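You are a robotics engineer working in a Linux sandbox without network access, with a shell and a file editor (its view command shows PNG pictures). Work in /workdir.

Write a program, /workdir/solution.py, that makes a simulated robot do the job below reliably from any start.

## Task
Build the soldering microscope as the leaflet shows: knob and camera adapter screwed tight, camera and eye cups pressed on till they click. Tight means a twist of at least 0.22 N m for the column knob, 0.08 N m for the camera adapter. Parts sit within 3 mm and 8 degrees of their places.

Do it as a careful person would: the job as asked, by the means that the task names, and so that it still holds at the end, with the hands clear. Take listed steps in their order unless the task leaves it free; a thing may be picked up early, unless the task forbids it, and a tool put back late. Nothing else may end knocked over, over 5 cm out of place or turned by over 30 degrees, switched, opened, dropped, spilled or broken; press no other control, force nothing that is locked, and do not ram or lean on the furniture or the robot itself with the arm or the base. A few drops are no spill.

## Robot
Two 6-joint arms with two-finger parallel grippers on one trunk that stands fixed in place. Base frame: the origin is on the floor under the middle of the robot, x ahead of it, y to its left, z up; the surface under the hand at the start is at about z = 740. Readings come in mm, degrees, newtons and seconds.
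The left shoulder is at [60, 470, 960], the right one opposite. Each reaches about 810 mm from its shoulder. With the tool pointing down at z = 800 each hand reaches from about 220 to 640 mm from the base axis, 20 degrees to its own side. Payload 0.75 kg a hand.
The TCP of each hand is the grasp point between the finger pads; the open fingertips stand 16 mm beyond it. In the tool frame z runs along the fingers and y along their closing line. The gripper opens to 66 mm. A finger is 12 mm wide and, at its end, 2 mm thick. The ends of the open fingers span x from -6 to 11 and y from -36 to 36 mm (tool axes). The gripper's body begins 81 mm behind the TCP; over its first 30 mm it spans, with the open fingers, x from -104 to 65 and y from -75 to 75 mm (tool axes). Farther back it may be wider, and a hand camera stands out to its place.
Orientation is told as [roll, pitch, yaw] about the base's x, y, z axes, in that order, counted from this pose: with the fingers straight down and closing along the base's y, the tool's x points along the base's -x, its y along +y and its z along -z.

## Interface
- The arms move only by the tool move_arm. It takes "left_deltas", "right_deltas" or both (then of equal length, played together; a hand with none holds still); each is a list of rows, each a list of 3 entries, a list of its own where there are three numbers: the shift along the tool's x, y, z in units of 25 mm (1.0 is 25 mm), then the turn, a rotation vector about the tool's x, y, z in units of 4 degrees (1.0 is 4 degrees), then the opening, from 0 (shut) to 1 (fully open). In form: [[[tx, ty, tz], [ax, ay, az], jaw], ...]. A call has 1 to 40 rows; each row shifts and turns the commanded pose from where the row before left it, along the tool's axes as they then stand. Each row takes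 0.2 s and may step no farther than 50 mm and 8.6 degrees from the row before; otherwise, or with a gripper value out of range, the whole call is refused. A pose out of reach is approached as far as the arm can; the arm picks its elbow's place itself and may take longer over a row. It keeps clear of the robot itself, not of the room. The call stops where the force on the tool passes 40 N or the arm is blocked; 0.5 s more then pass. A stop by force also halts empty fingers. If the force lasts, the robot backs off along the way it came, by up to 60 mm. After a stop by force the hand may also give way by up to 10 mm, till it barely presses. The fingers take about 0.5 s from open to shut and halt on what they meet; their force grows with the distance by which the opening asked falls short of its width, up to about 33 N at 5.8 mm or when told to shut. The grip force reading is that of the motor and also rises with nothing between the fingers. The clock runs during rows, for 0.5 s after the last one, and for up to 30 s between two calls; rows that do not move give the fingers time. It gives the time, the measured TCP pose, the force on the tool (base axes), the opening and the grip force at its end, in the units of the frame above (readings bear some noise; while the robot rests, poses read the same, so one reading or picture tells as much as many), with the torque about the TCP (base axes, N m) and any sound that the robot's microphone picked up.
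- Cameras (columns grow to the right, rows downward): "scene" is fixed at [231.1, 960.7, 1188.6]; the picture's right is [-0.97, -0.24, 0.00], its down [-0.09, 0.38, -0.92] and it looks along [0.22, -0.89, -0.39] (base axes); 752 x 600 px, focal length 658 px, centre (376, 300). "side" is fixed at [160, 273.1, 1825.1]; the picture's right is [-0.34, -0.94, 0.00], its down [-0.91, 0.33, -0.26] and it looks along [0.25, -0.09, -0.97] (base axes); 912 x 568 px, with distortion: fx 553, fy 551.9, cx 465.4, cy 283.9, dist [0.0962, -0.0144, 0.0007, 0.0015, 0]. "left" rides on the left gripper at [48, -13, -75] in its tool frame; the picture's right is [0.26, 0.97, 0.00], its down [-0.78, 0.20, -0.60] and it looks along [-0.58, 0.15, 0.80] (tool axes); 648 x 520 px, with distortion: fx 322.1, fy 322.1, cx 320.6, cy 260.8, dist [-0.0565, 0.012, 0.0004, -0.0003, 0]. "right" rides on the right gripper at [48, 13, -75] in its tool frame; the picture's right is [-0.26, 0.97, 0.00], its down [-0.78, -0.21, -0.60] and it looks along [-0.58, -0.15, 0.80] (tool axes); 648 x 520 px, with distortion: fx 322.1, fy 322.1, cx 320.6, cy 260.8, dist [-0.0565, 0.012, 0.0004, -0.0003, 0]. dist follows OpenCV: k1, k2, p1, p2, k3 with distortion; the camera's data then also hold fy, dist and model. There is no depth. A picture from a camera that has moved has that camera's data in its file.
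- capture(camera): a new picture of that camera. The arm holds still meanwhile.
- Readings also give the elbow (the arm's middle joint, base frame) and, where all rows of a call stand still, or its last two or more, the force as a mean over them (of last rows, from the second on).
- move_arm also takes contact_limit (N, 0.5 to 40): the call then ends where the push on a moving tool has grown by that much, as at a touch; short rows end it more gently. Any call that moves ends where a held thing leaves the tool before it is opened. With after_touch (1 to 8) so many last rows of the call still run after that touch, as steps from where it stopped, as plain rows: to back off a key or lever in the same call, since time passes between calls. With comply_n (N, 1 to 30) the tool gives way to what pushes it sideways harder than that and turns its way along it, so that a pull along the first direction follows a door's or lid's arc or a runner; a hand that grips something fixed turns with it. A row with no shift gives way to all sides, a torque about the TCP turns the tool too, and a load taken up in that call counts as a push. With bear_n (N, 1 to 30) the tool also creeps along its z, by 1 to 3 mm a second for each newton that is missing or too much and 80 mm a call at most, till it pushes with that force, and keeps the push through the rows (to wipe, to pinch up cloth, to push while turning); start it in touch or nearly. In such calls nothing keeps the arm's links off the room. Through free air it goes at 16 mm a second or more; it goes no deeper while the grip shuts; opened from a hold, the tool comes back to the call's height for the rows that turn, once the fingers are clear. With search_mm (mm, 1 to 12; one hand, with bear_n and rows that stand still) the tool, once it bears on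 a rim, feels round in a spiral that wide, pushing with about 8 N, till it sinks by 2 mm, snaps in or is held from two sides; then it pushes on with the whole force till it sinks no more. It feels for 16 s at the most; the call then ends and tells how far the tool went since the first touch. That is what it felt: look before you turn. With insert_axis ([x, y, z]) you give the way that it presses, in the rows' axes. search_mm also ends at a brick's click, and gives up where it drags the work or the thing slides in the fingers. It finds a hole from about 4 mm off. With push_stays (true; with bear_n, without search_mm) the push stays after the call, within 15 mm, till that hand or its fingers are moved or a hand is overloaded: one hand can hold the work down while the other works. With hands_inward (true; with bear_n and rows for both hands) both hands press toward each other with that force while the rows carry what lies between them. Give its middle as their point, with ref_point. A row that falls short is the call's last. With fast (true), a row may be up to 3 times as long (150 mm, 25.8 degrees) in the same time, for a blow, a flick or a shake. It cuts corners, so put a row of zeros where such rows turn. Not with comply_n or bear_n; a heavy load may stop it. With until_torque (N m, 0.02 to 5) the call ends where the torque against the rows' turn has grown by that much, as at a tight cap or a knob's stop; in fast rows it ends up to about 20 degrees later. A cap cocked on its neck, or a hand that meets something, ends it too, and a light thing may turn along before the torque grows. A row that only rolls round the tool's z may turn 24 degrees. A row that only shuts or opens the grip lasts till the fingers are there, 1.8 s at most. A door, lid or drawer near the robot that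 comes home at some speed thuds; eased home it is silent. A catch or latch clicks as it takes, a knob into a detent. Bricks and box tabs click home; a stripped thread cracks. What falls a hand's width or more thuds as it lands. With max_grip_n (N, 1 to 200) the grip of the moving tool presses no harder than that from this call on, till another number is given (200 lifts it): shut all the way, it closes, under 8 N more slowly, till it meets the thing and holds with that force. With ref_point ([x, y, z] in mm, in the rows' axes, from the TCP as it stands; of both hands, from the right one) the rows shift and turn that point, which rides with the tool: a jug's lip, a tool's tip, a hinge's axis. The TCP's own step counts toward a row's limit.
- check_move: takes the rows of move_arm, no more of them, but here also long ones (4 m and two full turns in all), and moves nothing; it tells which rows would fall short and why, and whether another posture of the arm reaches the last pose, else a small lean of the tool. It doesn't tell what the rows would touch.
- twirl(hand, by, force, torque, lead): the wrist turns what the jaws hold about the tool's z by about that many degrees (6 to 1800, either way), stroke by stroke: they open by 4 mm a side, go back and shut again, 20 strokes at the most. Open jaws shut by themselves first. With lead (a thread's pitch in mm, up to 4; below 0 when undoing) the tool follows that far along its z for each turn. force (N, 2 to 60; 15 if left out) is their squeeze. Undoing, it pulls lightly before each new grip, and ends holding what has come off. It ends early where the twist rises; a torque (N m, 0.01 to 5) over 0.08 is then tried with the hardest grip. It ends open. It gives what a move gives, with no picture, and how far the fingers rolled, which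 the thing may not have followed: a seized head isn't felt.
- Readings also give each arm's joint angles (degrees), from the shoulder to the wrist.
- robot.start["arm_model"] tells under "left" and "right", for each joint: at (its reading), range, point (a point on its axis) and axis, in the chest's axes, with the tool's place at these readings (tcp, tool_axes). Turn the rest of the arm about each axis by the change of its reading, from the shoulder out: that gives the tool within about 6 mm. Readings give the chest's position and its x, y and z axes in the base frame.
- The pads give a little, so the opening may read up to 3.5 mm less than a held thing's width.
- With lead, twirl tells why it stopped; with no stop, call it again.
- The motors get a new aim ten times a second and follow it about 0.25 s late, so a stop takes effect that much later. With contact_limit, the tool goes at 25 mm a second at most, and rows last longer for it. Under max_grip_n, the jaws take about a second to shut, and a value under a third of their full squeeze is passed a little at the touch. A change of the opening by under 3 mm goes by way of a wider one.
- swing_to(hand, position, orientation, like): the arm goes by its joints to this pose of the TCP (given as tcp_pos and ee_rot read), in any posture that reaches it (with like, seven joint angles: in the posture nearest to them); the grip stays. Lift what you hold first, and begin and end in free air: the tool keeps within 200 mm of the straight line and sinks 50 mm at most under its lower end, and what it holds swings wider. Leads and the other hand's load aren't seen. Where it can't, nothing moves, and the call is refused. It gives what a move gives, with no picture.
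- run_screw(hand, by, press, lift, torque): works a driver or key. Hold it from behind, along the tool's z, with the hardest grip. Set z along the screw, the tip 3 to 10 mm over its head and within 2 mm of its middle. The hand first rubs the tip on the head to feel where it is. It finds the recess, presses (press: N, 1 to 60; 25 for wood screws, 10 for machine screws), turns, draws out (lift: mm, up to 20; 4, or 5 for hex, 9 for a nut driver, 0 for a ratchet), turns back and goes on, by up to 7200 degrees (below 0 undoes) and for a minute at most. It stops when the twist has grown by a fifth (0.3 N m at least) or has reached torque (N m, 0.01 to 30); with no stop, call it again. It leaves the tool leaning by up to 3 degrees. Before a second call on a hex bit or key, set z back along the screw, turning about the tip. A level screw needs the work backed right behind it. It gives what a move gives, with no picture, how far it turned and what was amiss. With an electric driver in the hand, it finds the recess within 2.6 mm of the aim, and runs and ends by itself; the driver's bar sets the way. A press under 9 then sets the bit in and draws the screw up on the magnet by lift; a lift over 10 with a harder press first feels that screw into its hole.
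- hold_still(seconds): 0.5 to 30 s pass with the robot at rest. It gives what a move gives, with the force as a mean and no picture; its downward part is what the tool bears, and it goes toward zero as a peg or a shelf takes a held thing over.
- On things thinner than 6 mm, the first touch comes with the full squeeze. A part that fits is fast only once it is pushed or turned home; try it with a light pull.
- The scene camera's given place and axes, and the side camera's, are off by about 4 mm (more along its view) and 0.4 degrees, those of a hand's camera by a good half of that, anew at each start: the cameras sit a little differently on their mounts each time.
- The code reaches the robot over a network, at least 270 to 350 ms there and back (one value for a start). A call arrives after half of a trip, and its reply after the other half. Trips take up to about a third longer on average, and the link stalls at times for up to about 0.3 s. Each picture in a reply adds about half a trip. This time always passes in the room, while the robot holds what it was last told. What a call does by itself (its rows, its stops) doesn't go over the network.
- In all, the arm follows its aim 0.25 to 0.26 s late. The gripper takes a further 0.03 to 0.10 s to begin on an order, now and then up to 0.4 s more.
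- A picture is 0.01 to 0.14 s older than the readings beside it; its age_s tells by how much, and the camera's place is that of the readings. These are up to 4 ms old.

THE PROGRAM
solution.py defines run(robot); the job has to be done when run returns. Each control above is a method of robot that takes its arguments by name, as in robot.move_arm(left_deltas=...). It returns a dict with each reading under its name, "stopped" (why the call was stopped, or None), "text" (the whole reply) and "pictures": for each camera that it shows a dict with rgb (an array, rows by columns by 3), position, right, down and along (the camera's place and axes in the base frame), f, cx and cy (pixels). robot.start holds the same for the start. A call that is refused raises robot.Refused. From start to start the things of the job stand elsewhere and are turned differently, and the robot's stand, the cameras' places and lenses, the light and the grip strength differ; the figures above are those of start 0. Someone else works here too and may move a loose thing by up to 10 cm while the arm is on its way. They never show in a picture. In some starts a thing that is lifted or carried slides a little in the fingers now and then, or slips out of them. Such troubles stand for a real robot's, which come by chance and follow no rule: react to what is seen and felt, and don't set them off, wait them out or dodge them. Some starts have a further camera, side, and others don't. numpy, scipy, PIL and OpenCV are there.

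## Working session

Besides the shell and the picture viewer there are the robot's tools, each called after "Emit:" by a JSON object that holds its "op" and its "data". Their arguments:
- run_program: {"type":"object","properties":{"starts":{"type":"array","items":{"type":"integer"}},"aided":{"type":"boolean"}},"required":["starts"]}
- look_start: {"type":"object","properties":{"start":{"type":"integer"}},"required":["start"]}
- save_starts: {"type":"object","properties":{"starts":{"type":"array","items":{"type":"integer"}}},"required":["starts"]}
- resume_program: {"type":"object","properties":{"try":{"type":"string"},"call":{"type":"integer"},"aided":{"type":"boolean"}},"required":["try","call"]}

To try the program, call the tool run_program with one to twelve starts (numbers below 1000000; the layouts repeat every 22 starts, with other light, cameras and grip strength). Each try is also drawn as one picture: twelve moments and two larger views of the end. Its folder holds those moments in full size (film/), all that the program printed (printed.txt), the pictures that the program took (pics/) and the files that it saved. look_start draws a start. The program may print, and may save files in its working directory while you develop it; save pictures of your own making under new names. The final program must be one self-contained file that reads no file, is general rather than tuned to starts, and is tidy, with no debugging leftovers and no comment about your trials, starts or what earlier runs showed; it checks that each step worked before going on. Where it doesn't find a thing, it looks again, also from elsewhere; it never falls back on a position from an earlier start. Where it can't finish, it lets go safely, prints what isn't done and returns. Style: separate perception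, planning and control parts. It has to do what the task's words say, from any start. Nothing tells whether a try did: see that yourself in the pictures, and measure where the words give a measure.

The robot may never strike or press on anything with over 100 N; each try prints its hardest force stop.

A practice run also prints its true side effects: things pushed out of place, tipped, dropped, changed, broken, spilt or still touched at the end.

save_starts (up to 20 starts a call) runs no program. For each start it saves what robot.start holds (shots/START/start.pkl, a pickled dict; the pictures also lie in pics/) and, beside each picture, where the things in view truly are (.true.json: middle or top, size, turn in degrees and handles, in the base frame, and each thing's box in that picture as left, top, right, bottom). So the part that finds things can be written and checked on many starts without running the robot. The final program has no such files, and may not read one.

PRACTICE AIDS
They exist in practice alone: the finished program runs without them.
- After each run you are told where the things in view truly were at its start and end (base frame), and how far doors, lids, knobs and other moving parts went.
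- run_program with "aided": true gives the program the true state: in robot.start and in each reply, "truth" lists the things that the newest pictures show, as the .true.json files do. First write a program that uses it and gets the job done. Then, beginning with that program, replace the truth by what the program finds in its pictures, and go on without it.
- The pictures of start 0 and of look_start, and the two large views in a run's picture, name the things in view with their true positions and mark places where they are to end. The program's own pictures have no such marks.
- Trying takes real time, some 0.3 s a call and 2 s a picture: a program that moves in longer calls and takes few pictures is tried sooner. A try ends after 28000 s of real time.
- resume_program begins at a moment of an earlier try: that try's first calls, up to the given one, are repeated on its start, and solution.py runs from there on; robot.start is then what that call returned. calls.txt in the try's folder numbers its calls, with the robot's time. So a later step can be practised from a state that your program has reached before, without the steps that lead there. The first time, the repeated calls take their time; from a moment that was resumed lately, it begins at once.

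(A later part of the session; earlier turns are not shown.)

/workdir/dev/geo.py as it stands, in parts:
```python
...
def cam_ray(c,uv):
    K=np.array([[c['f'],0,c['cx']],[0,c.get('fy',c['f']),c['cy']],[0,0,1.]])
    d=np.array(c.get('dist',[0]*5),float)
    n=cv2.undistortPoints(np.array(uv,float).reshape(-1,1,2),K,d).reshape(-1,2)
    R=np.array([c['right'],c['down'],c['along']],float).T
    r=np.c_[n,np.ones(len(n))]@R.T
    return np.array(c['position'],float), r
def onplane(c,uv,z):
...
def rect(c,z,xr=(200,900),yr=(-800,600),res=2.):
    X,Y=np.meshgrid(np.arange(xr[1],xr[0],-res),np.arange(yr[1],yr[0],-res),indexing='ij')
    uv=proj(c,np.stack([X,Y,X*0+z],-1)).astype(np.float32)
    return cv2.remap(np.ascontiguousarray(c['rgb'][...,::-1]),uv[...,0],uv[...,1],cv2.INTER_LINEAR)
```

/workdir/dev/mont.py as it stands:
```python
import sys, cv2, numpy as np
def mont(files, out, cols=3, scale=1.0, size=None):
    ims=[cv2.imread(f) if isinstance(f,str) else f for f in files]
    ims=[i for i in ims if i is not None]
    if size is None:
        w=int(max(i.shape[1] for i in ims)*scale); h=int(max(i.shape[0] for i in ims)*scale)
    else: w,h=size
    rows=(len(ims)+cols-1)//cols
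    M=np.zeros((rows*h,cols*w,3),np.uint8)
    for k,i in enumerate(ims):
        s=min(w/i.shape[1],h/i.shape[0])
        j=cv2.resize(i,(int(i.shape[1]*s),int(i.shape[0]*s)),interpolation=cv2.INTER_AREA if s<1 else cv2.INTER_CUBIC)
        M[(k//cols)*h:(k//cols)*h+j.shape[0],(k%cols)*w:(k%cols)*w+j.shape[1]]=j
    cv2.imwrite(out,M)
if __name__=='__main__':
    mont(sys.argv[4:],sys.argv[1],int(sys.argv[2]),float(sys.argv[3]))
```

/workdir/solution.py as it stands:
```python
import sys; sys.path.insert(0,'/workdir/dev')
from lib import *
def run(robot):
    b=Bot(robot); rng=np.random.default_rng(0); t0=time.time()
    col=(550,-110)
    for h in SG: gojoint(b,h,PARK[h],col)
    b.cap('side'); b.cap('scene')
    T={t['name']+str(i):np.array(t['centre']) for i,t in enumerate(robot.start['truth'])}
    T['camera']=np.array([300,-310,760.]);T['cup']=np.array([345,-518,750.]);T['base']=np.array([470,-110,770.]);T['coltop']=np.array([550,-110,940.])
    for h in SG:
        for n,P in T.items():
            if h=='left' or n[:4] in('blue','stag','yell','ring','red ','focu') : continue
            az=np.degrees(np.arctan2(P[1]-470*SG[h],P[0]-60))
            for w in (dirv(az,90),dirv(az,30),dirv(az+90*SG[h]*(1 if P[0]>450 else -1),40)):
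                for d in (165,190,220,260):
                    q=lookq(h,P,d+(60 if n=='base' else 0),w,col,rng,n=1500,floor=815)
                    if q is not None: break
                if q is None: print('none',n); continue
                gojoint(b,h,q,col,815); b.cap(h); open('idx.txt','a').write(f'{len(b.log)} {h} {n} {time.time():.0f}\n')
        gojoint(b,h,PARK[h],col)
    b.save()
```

```bash
cd /workdir; head -2 runs/006_start13/idx.txt runs/006_start35/idx.txt; tail -qn1 runs/006_start13/idx.txt runs/006_start35/idx.txt; python3 - <<'E'
import cv2,sys,glob
sys.path.insert(0,'dev')
from mont import mont
fs=sorted(glob.glob('runs/005_start13/pics/*_left.png'))[1:]+sorted(glob.glob('runs/005_start13/pics/*_right.png'))[1:7]
ims=[]
for f in fs:
    im=cv2.imread(f)[50:370,140:500].copy()
    im=(255*(im/255.)**0.75).astype('uint8')
    cv2.putText(im,f.split('/')[-1][:5],(3,15),0,0.5,(0,0,255),1); ims.append(im)
mont(ims,'view/a.png',6,0.92)
E
```

```text
==> runs/006_start13/idx.txt <==
7 right brass spacer sleeve7 1797895755
9 right brass spacer sleeve7 1797895759

==> runs/006_start35/idx.txt <==
7 right brass spacer sleeve7 1797895753
9 right brass spacer sleeve7 1797895758
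82 right coltop 1797895979
82 right coltop 1797895979
```

View /workdir/view/a.png

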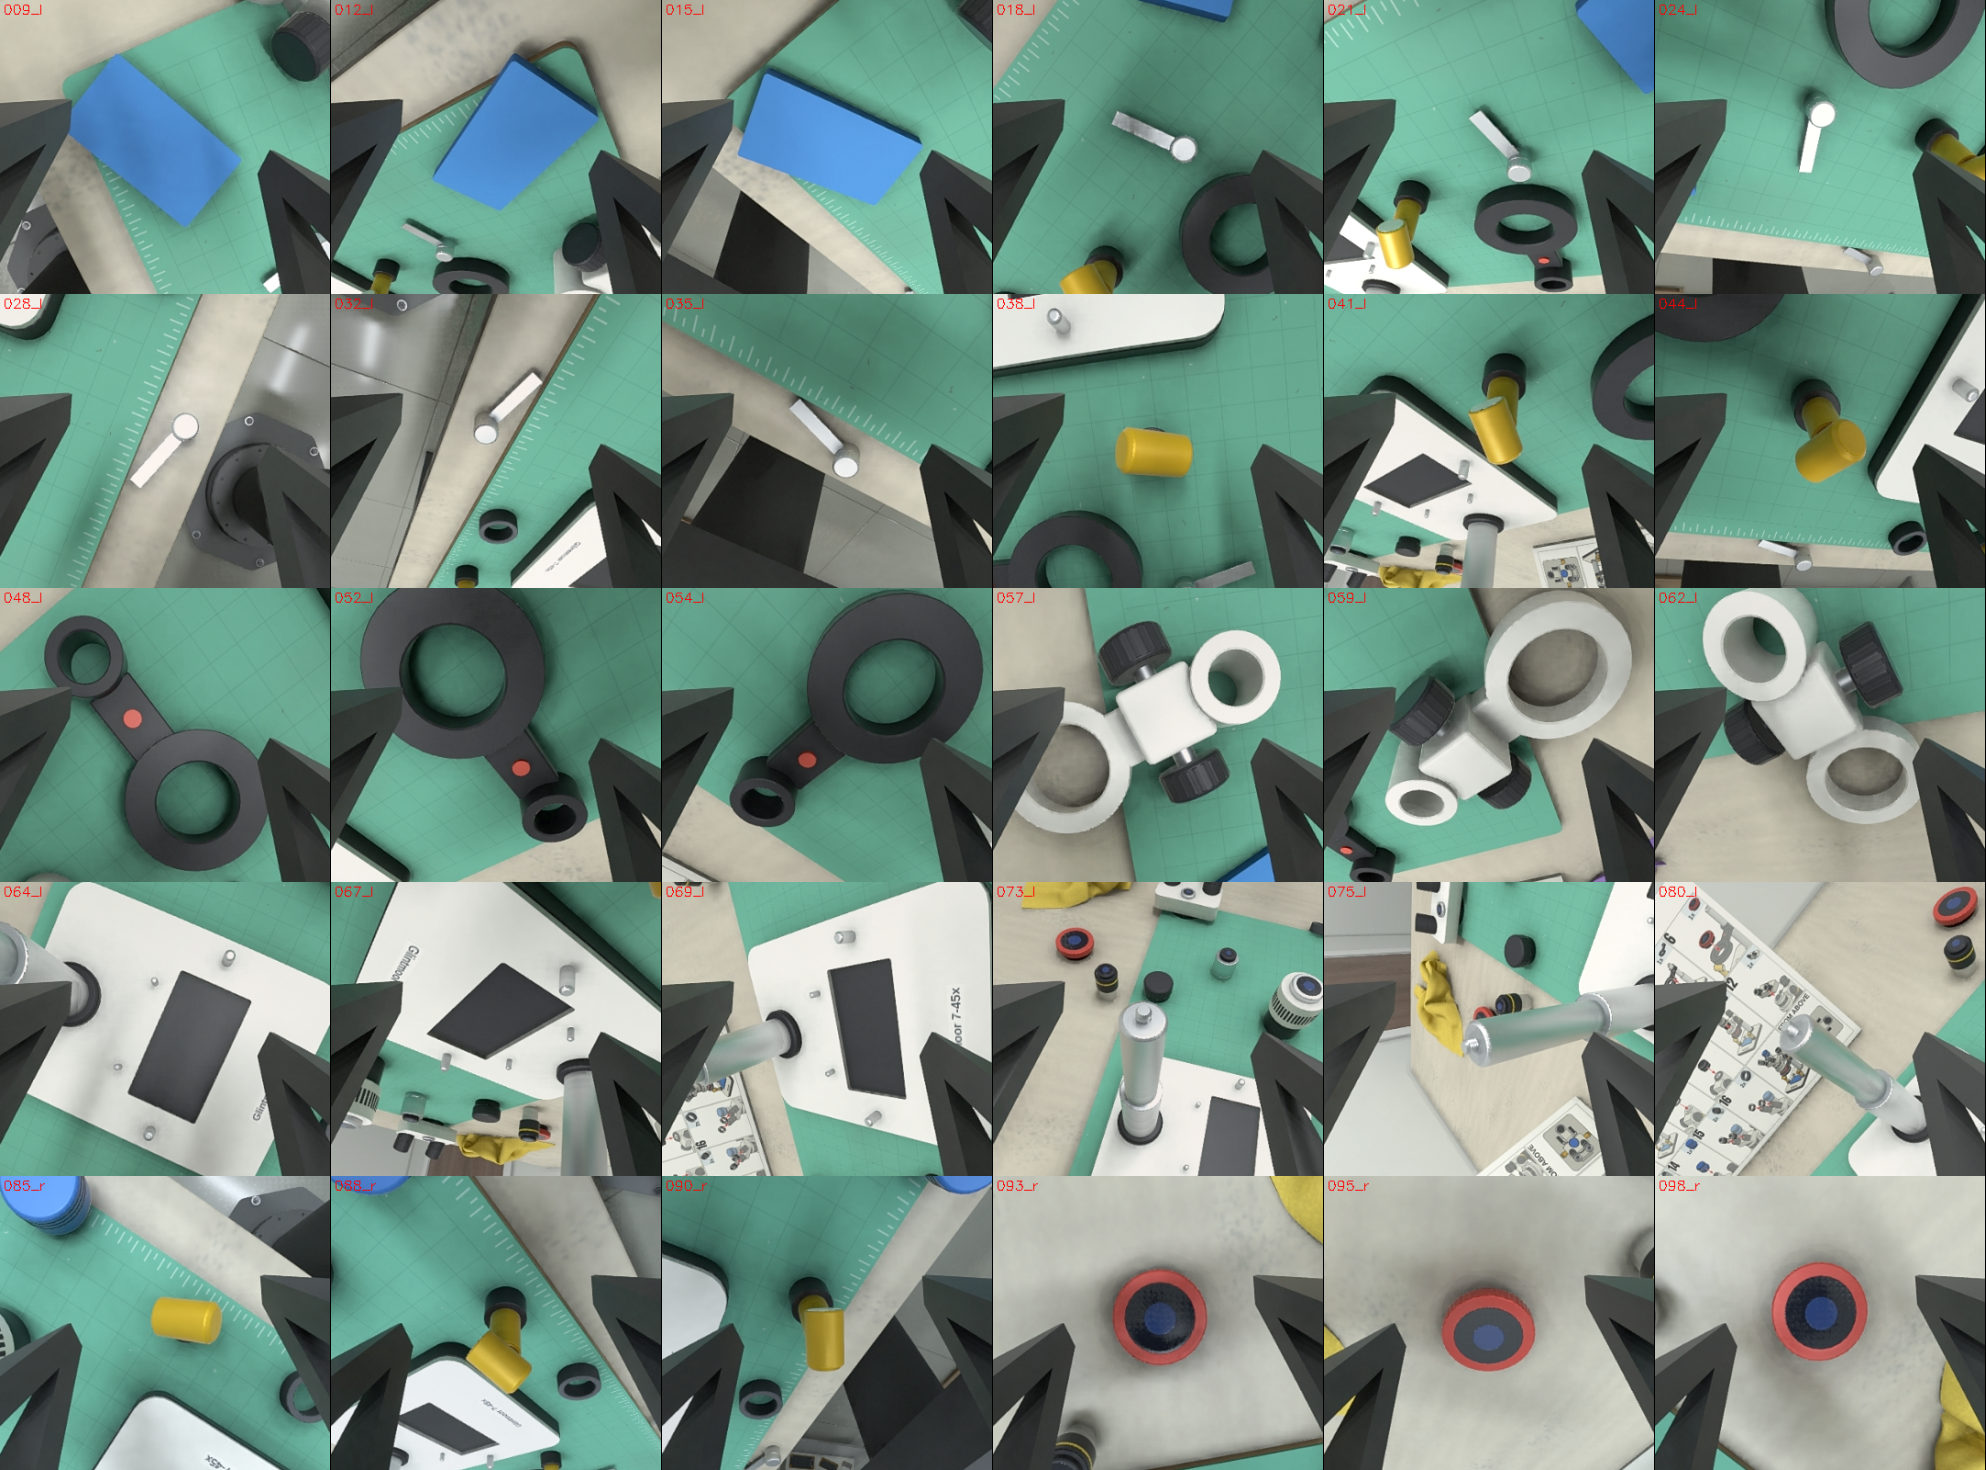

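```bash
cd /workdir; python3 - <<'E'
import cv2,sys,glob
sys.path.insert(0,'dev')
from mont import mont
fs=sorted(glob.glob('runs/006_start13/pics/*_right.png'))[1:31]
ims=[]
for f in fs:
    im=cv2.imread(f)[110:320,205:445].copy()
    im=cv2.resize((255*(im/255.)**0.7).astype('uint8'),None,fx=1.38,fy=1.38,interpolation=cv2.INTER_CUBIC)
    cv2.putText(im,f.split('/')[-1][:5],(3,15),0,0.5,(0,0,255),1); ims.append(im)
mont(ims,'view/a.png',6,1)
E
```

```text
(no output)
```

View /workdir/view/a.png

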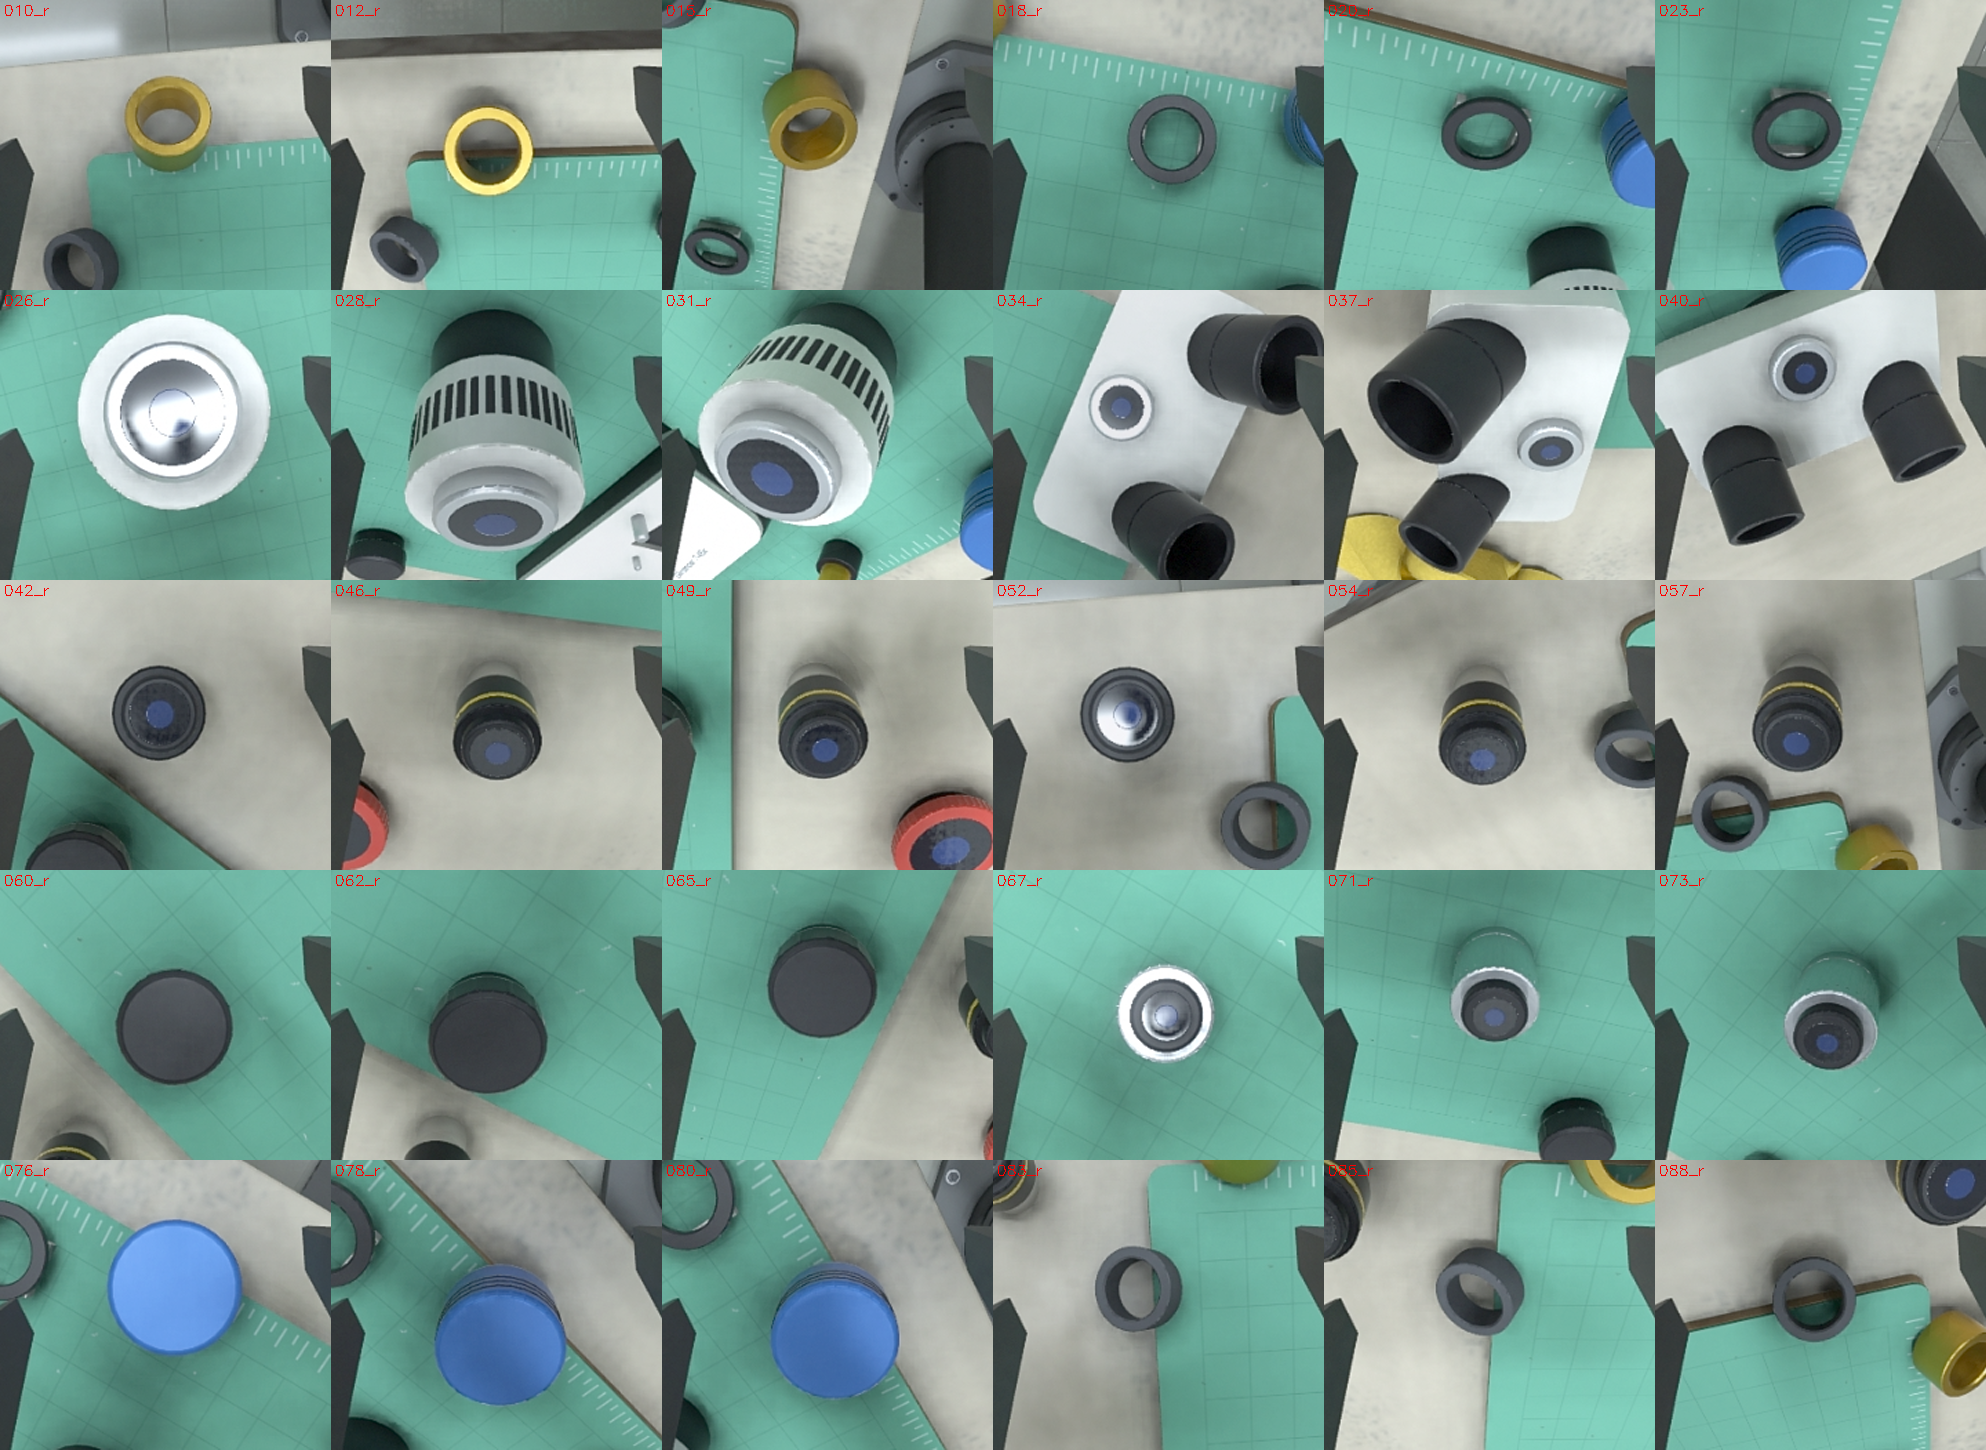

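```bash
cd /workdir
mkdir -p src; cat > src/a_geometry.py <<'E'
# ======================================================================================
# Geometry: poses, solids and the arm's kinematics
# ======================================================================================

UP = np.array([0.0, 0.0, 1.0])


def rot_x(deg):
    c, s = math.cos(math.radians(deg)), math.sin(math.radians(deg))
    return np.array([[1, 0, 0], [0, c, -s], [0, s, c]])


def rot_y(deg):
    c, s = math.cos(math.radians(deg)), math.sin(math.radians(deg))
    return np.array([[c, 0, s], [0, 1, 0], [-s, 0, c]])


def rot_z(deg):
    c, s = math.cos(math.radians(deg)), math.sin(math.radians(deg))
    return np.array([[c, -s, 0], [s, c, 0], [0, 0, 1]])


def rot_vec(vector):
    """Rotation matrix of a rotation vector in degrees."""
    return cv2.Rodrigues(np.radians(np.asarray(vector, float)))[0]


def vec_of(rotation):
    """Rotation vector in degrees of a rotation matrix."""
    return np.degrees(cv2.Rodrigues(np.ascontiguousarray(rotation, float))[0].ravel())


def unit(v):
    v = np.asarray(v, float)
    return v / np.maximum(np.linalg.norm(v, axis=-1, keepdims=True), 1e-12)


def norm(v):
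    return float(np.linalg.norm(v))


def angle_between(a, b):
    return math.degrees(math.acos(np.clip(unit(a) @ unit(b), -1, 1)))


def wrap(deg, period=360.0):
    return (deg + period / 2) % period - period / 2


def swing(a, b):
    """Smallest rotation that takes direction a to direction b."""
    axis = np.cross(a, b)
    if norm(axis) < 1e-9:
        axis = np.cross(a, [0.6, 0.8, 0.013])
    return rot_vec(unit(axis) * angle_between(a, b))


def pose(position=(0, 0, 0), rotation=None):
    T = np.eye(4)
    T[:3, 3] = position
    if rotation is not None:
        T[:3, :3] = rotation
    return T


def inverse(T):
    return pose(-T[:3, :3].T @ T[:3, 3], T[:3, :3].T)


def apply(T, points):
    return np.asarray(points, float) @ T[:3, :3].T + T[:3, 3]


def shifted(T, offset):
    return pose(T[:3, 3] + offset, T[:3, :3])


def nudged(T, twist):
    """T shifted by twist[:3] (mm) and turned about its origin by twist[3:] (degrees), base axes."""
    return pose(T[:3, 3] + twist[:3], rot_vec(twist[3:6]) @ T[:3, :3])


def twist_between(A, B):
    """The twist that nudges pose A to pose B."""
    return np.r_[B[:3, 3] - A[:3, 3], vec_of(B[:3, :3] @ A[:3, :3].T)]


def turned_about(T, point, rotation):
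    return pose(point + rotation @ (T[:3, 3] - point), rotation @ T[:3, :3])


def yaw_of(T):
    return math.degrees(math.atan2(T[1, 0] - T[0, 1], T[0, 0] + T[1, 1]))


def tube(r, z0, z1, colour, bore=0.0, at=(0, 0, 0), turn=None, top=None):
    """A cylinder or tube along z of a frame placed by `at` and `turn`."""
    frame = pose(at, turn) @ pose((0, 0, (z0 + z1) / 2))
    return [(False, frame, (r, bore, (z1 - z0) / 2), colour, top or colour)]


def box(x, y, z, colour, at=(0, 0, 0), turn=None, top=None):
    """A box that spans the ranges x, y and z of a frame placed by `at` and `turn`."""
    spans = np.array([x, y, z], float)
    frame = pose(at, turn) @ pose(spans.mean(1))
    return [(True, frame, np.abs(spans[:, 1] - spans[:, 0]) / 2, colour, top or colour)]


def slab(x, y, z, r, colour, top=None):
    """A box whose upright edges are rounded."""
    pieces = box((x[0] + r, x[1] - r), y, z, colour, top=top)
    pieces += box(x, (y[0] + r, y[1] - r), z, colour, top=top)
    for cx in (x[0] + r, x[1] - r):
        for cy in (y[0] + r, y[1] - r):
            pieces += tube(r, z[0], z[1], colour, at=(cx, cy, 0), top=top)
    return pieces


class Solid:
    """A union of boxes and tubes, with the colours of their sides and tops."""

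    def __init__(self, is_box, frames, sizes, sides, tops):
        self.is_box, self.frames, self.sizes = is_box, frames, sizes
        self.sides, self.tops = sides, tops
        self.half = np.where(is_box[:, None], sizes, sizes[:, [0, 0, 2]])
        self.reach = np.where(is_box, np.linalg.norm(sizes, axis=1), np.hypot(sizes[:, 0], sizes[:, 2]))

    @staticmethod
    def of(pieces):
        columns = list(zip(*pieces))
        return Solid(np.array(columns[0], bool), *(np.array(c, float) for c in columns[1:]))

    @staticmethod
    def union(solids):
        return Solid(*(np.concatenate(c) for c in zip(*(s.columns() for s in solids))))

    def columns(self):
        return self.is_box, self.frames, self.sizes, self.sides, self.tops

    def __len__(self):
        return len(self.is_box)

    def placed(self, T):
        return Solid(self.is_box, T @ self.frames, self.sizes, self.sides, self.tops)

    def subset(self, keep):
        return Solid(*(c[keep] for c in self.columns()))

    def local(self, points):
        """Points in the frame of each piece: (pieces, points, 3)."""
        return (points[None] - self.frames[:, None, :3, 3]) @ self.frames[:, :3, :3]

    def piece_distances(self, points):
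        """Signed distance of each point from each piece: (pieces, points)."""
        p = np.abs(self.local(points))
        gap = p - self.sizes[:, None]
        round_ = ~self.is_box
        radius = np.hypot(p[round_, :, 0], p[round_, :, 1])
        bore = self.sizes[round_, 1:2]
        gap[round_, :, 0] = radius - self.sizes[round_, 0:1]
        gap[round_, :, 1] = np.where(bore > 0, bore - radius, -1e3)
        outside = np.maximum(gap, 0)
        return np.sqrt(np.einsum("mnk,mnk->mn", outside, outside)) + np.minimum(gap.max(2), 0)

    def distance(self, points, limit=60.0):
        """Signed distance of each point from the solid, cut off at limit."""
        low, high = points.min(0), points.max(0)
        extent = np.einsum("mij,mj->mi", np.abs(self.frames[:, :3, :3]), self.half) + limit
        centres = self.frames[:, :3, 3]
        near = ((centres + extent > low) & (centres - extent < high)).all(1)
        if not near.any():
            return np.full(len(points), limit)
        return np.minimum(self.subset(near).piece_distances(points).min(0), limit)

    def cast(self, origin, rays):
        """First hit of unit rays: depth (inf for none), piece and outward normal."""
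        count = len(rays)
        depth, piece, normal = np.full(count, np.inf), np.full(count, -1), np.zeros((count, 3))
        towards = self.frames[:, :3, 3] - origin
        ahead = towards @ rays.T
        miss = (towards ** 2).sum(1)[:, None] - ahead ** 2
        m, n = np.nonzero((miss < self.reach[:, None] ** 2) & (ahead > -self.reach[:, None]))
        if not len(m):
            return depth, piece, normal
        axes = self.frames[m, :3, :3]
        o = np.einsum("mi,mij->mj", -towards, self.frames[:, :3, :3])[m]
        d = np.einsum("ni,nij->nj", rays[n], axes)
        d[np.abs(d) < 1e-9] = 1e-9
        size, is_box = self.sizes[m], self.is_box[m]
        margin = size / np.abs(d)
        enter, leave = -o / d - margin, -o / d + margin
        a = d[:, 0] ** 2 + d[:, 1] ** 2
        middle = -(o[:, 0] * d[:, 0] + o[:, 1] * d[:, 1]) / a
        closest = o[:, 0] ** 2 + o[:, 1] ** 2 - a * middle ** 2
        outer = np.sqrt(np.maximum(size[:, 0] ** 2 - closest, 0) / a)
        inner = np.sqrt(np.maximum(size[:, 1] ** 2 - closest, 0) / a)
        enter[~is_box, :2] = (middle - outer)[~is_box, None]
        leave[~is_box, :2] = (middle + outer)[~is_box, None]
        face, t = enter.argmax(1), enter.max(1)
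        in_bore = ~is_box & (np.abs(t - middle) < inner)
        t = np.where(in_bore, middle + inner, t)
        hit = np.nonzero((t < leave.min(1)) & (t > 1.0))[0]
        hit = hit[np.argsort(-t[hit])]
        chosen = np.full(count, -1)
        chosen[n[hit]] = hit
        seen = chosen >= 0
        k = chosen[seen]
        local = -np.sign(d[k]) * np.eye(3)[face[k]]
        curved = ~is_box[k] & ((face[k] < 2) | in_bore[k])
        radial = unit((o[k] + d[k] * t[k, None]) * [1, 1, 0]) * np.where(in_bore[k], -1, 1)[:, None]
        local[curved] = radial[curved]
        depth[seen], piece[seen] = t[k], m[k]
        normal[seen] = np.einsum("nij,nj->ni", axes[k], local)
        return depth, piece, normal

    def outline(self, eye, spacing):
        """Points on the edges and, seen from eye, on the contours: piece, scaled place, tangent."""
        pieces, places, tangents = [], [], []

        def add(index, place, tangent):
            pieces.append(np.full(len(place), index))
            places.append(place)
            tangents.append(np.broadcast_to(tangent, place.shape))

        def along(half):
            count = int(np.clip(2 * half / spacing, 1, 60))
            return (np.arange(count) + 0.5) / count * 2 - 1

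        eyes = self.local(np.asarray(eye)[None])[:, 0]
        for index, (is_box, size) in enumerate(zip(self.is_box, self.sizes)):
            if is_box:
                for axis in range(3):
                    if size[axis] < spacing / 2:
                        continue
                    run = along(size[axis])
                    place = np.empty((4, len(run), 3))
                    place[:, :, axis] = run
                    place[:, :, (axis + 1) % 3] = [[1], [1], [-1], [-1]]
                    place[:, :, (axis + 2) % 3] = [[1], [-1], [1], [-1]]
                    add(index, place.reshape(-1, 3), np.eye(3)[axis])
                continue
            for share in (1.0, size[1] / size[0])[:1 + int(size[1] > 0)]:
                count = int(np.clip(2 * math.pi * size[0] * share / spacing, 10, 72))
                turn = np.arange(count) * (2 * math.pi / count)
                c, s = np.cos(turn), np.sin(turn)
                for end in (1.0, -1.0) if size[2] > 0.3 else (1.0,):
                    add(index, np.stack([c * share, s * share, 0 * c + end], 1), np.stack([-s, c, 0 * c], 1))
            distance = math.hypot(*eyes[index, :2])
            if distance > size[0] and size[2] > spacing / 3:
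                run = along(size[2])
                for sign in (1, -1):
                    turn = math.atan2(eyes[index, 1], eyes[index, 0]) + sign * math.acos(size[0] / distance)
                    add(index, np.stack([0 * run + math.cos(turn), 0 * run + math.sin(turn), run], 1), UP)
        return np.concatenate(pieces), np.concatenate(places), np.concatenate(tangents)

    def points_at(self, piece, place):
        frames = self.frames[piece]
        return np.einsum("nij,nj->ni", frames[:, :3, :3], place * self.half[piece]) + frames[:, :3, 3]

    def skin(self, spacing):
        """Points spread over the edges and flanks of the solid."""
        points = [self.points_at(*self.outline(eye, spacing)[:2])
                  for eye in ([900, 0, 0], [0, 900, 0], [640, 640, 0], [640, -640, 0])]
        points = np.concatenate(points)
        points = points[self.distance(points) > -0.3]
        return points[np.unique(np.round(points / (0.7 * spacing)), axis=0, return_index=True)[1]]


HANDS = ("left", "right")
SIDE = {"left": 1.0, "right": -1.0}
OTHER = {"left": "right", "right": "left"}
TOOL_DOWN = np.diag([-1.0, 1.0, -1.0])
UPPER_ARM, FOREARM, WRIST_TO_TCP = np.array([60.0, 0.0, 300.0]), 300.0, 199.7
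JOINT_LOW = np.array([-175.0, -104.0, 2.0, -175.0, -105.0, -175.0])
JOINT_HIGH = np.array([175.0, 70.0, 178.0, 175.0, 126.0, 175.0])


def shoulder(hand):
    return np.array([60.0, 470.0 * SIDE[hand], 960.0])


def chain(hand, q):
    """Tool pose, a point on each joint's axis and each axis, at the joint angles q."""
    s = -SIDE[hand]
    base = rot_z(s * q[0])
    upper = base @ rot_y(q[1])
    fore = upper @ rot_y(q[2])
    rolled = fore @ rot_z(s * q[3])
    tool = rolled @ rot_y(q[4]) @ rot_z(s * q[5])
    root = shoulder(hand)
    elbow = root + upper @ UPPER_ARM
    wrist = elbow + fore[:, 2] * FOREARM
    points = np.array([root, root, elbow, wrist, wrist, wrist])
    axes = np.array([s * UP, base[:, 1], base[:, 1], s * fore[:, 2], rolled[:, 1], s * tool[:, 2]])
    return pose(wrist + tool[:, 2] * WRIST_TO_TCP, tool), points, axes


def forward(hand, q):
    return chain(hand, q)[0]


def joints_for(hand, T):
    """Joint angles, elbow up and wrist bent forward, for a tool pose; None beyond the arm's length."""
    s = -SIDE[hand]
    w = T[:3, 3] - T[:3, 2] * WRIST_TO_TCP - shoulder(hand)
    r = math.hypot(w[0], w[1])
    d, upper = math.hypot(r, w[2]), math.hypot(UPPER_ARM[0], UPPER_ARM[2])
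    if not 120 < d < upper + FOREARM:
        return None
    azimuth, lean = math.degrees(math.atan2(w[1], w[0])), math.degrees(math.atan2(r, w[2]))
    a = math.degrees(math.acos((upper ** 2 + d * d - FOREARM ** 2) / (2 * upper * d)))
    b = math.degrees(math.acos((FOREARM ** 2 + d * d - upper ** 2) / (2 * FOREARM * d)))
    lift = lean - a - math.degrees(math.atan2(UPPER_ARM[0], UPPER_ARM[2]))
    M = (rot_z(azimuth) @ rot_y(lean + b)).T @ T[:3, :3]
    return np.array([s * azimuth, lift, lean + b - lift, s * math.degrees(math.atan2(M[1, 2], M[0, 2])),
                     math.degrees(math.acos(max(-1.0, min(1.0, M[2, 2])))),
                     s * math.degrees(math.atan2(M[2, 1], -M[2, 0]))])
E
cat > src/head.py <<'E'
"""Builds the soldering microscope of the leaflet with two arms."""

import math

import cv2
import numpy as np
E
cat > dev/load.py <<'E'
import glob,os,sys,json,pickle,time
_ns=globals()
def load(*names):
    for f in ['head']+list(names):
        p=glob.glob(f'/workdir/src/{f}*.py')[0]; exec(compile(open(p).read(),p,'exec'),_ns)
E
python3 - <<'E'
import sys; sys.path.insert(0,'/workdir/dev')
from geo import *
from mont import mont
import glob
def ld(f):
    c=json.load(open(f[:-4]+'.json')); c['rgb']=cv2.imread(f)[...,::-1]; c['position']=np.array(c['position']); return c
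c=ld('/workdir/runs/005_start13/pics/005_side.png')
im=rect(c,749,(230,760),(-620,400),0.7)
for y in range(-600,401,100): cv2.putText(im,str(y),(int((400-y)/0.7),12),0,0.4,(0,0,255)); cv2.line(im,(int((400-y)/0.7),0),(int((400-y)/0.7),20),(0,0,255))
for x in range(300,701,100): cv2.putText(im,str(x),(0,int((760-x)/0.7)),0,0.4,(0,0,255)); cv2.line(im,(0,int((760-x)/0.7)),(40,int((760-x)/0.7)),(0,0,255))
a=cv2.imread('/workdir/runs/005_start13/pics/064_left.png');b=cv2.imread('/workdir/runs/005_start13/pics/073_left.png')
M=np.zeros((im.shape[0]+520,im.shape[1],3),'uint8');M[:im.shape[0]]=im;M[im.shape[0]:,:648]=a;M[im.shape[0]:,648:1296]=b
cv2.imwrite('/workdir/view/a.png',M)
E
```

```text
(no output)
```

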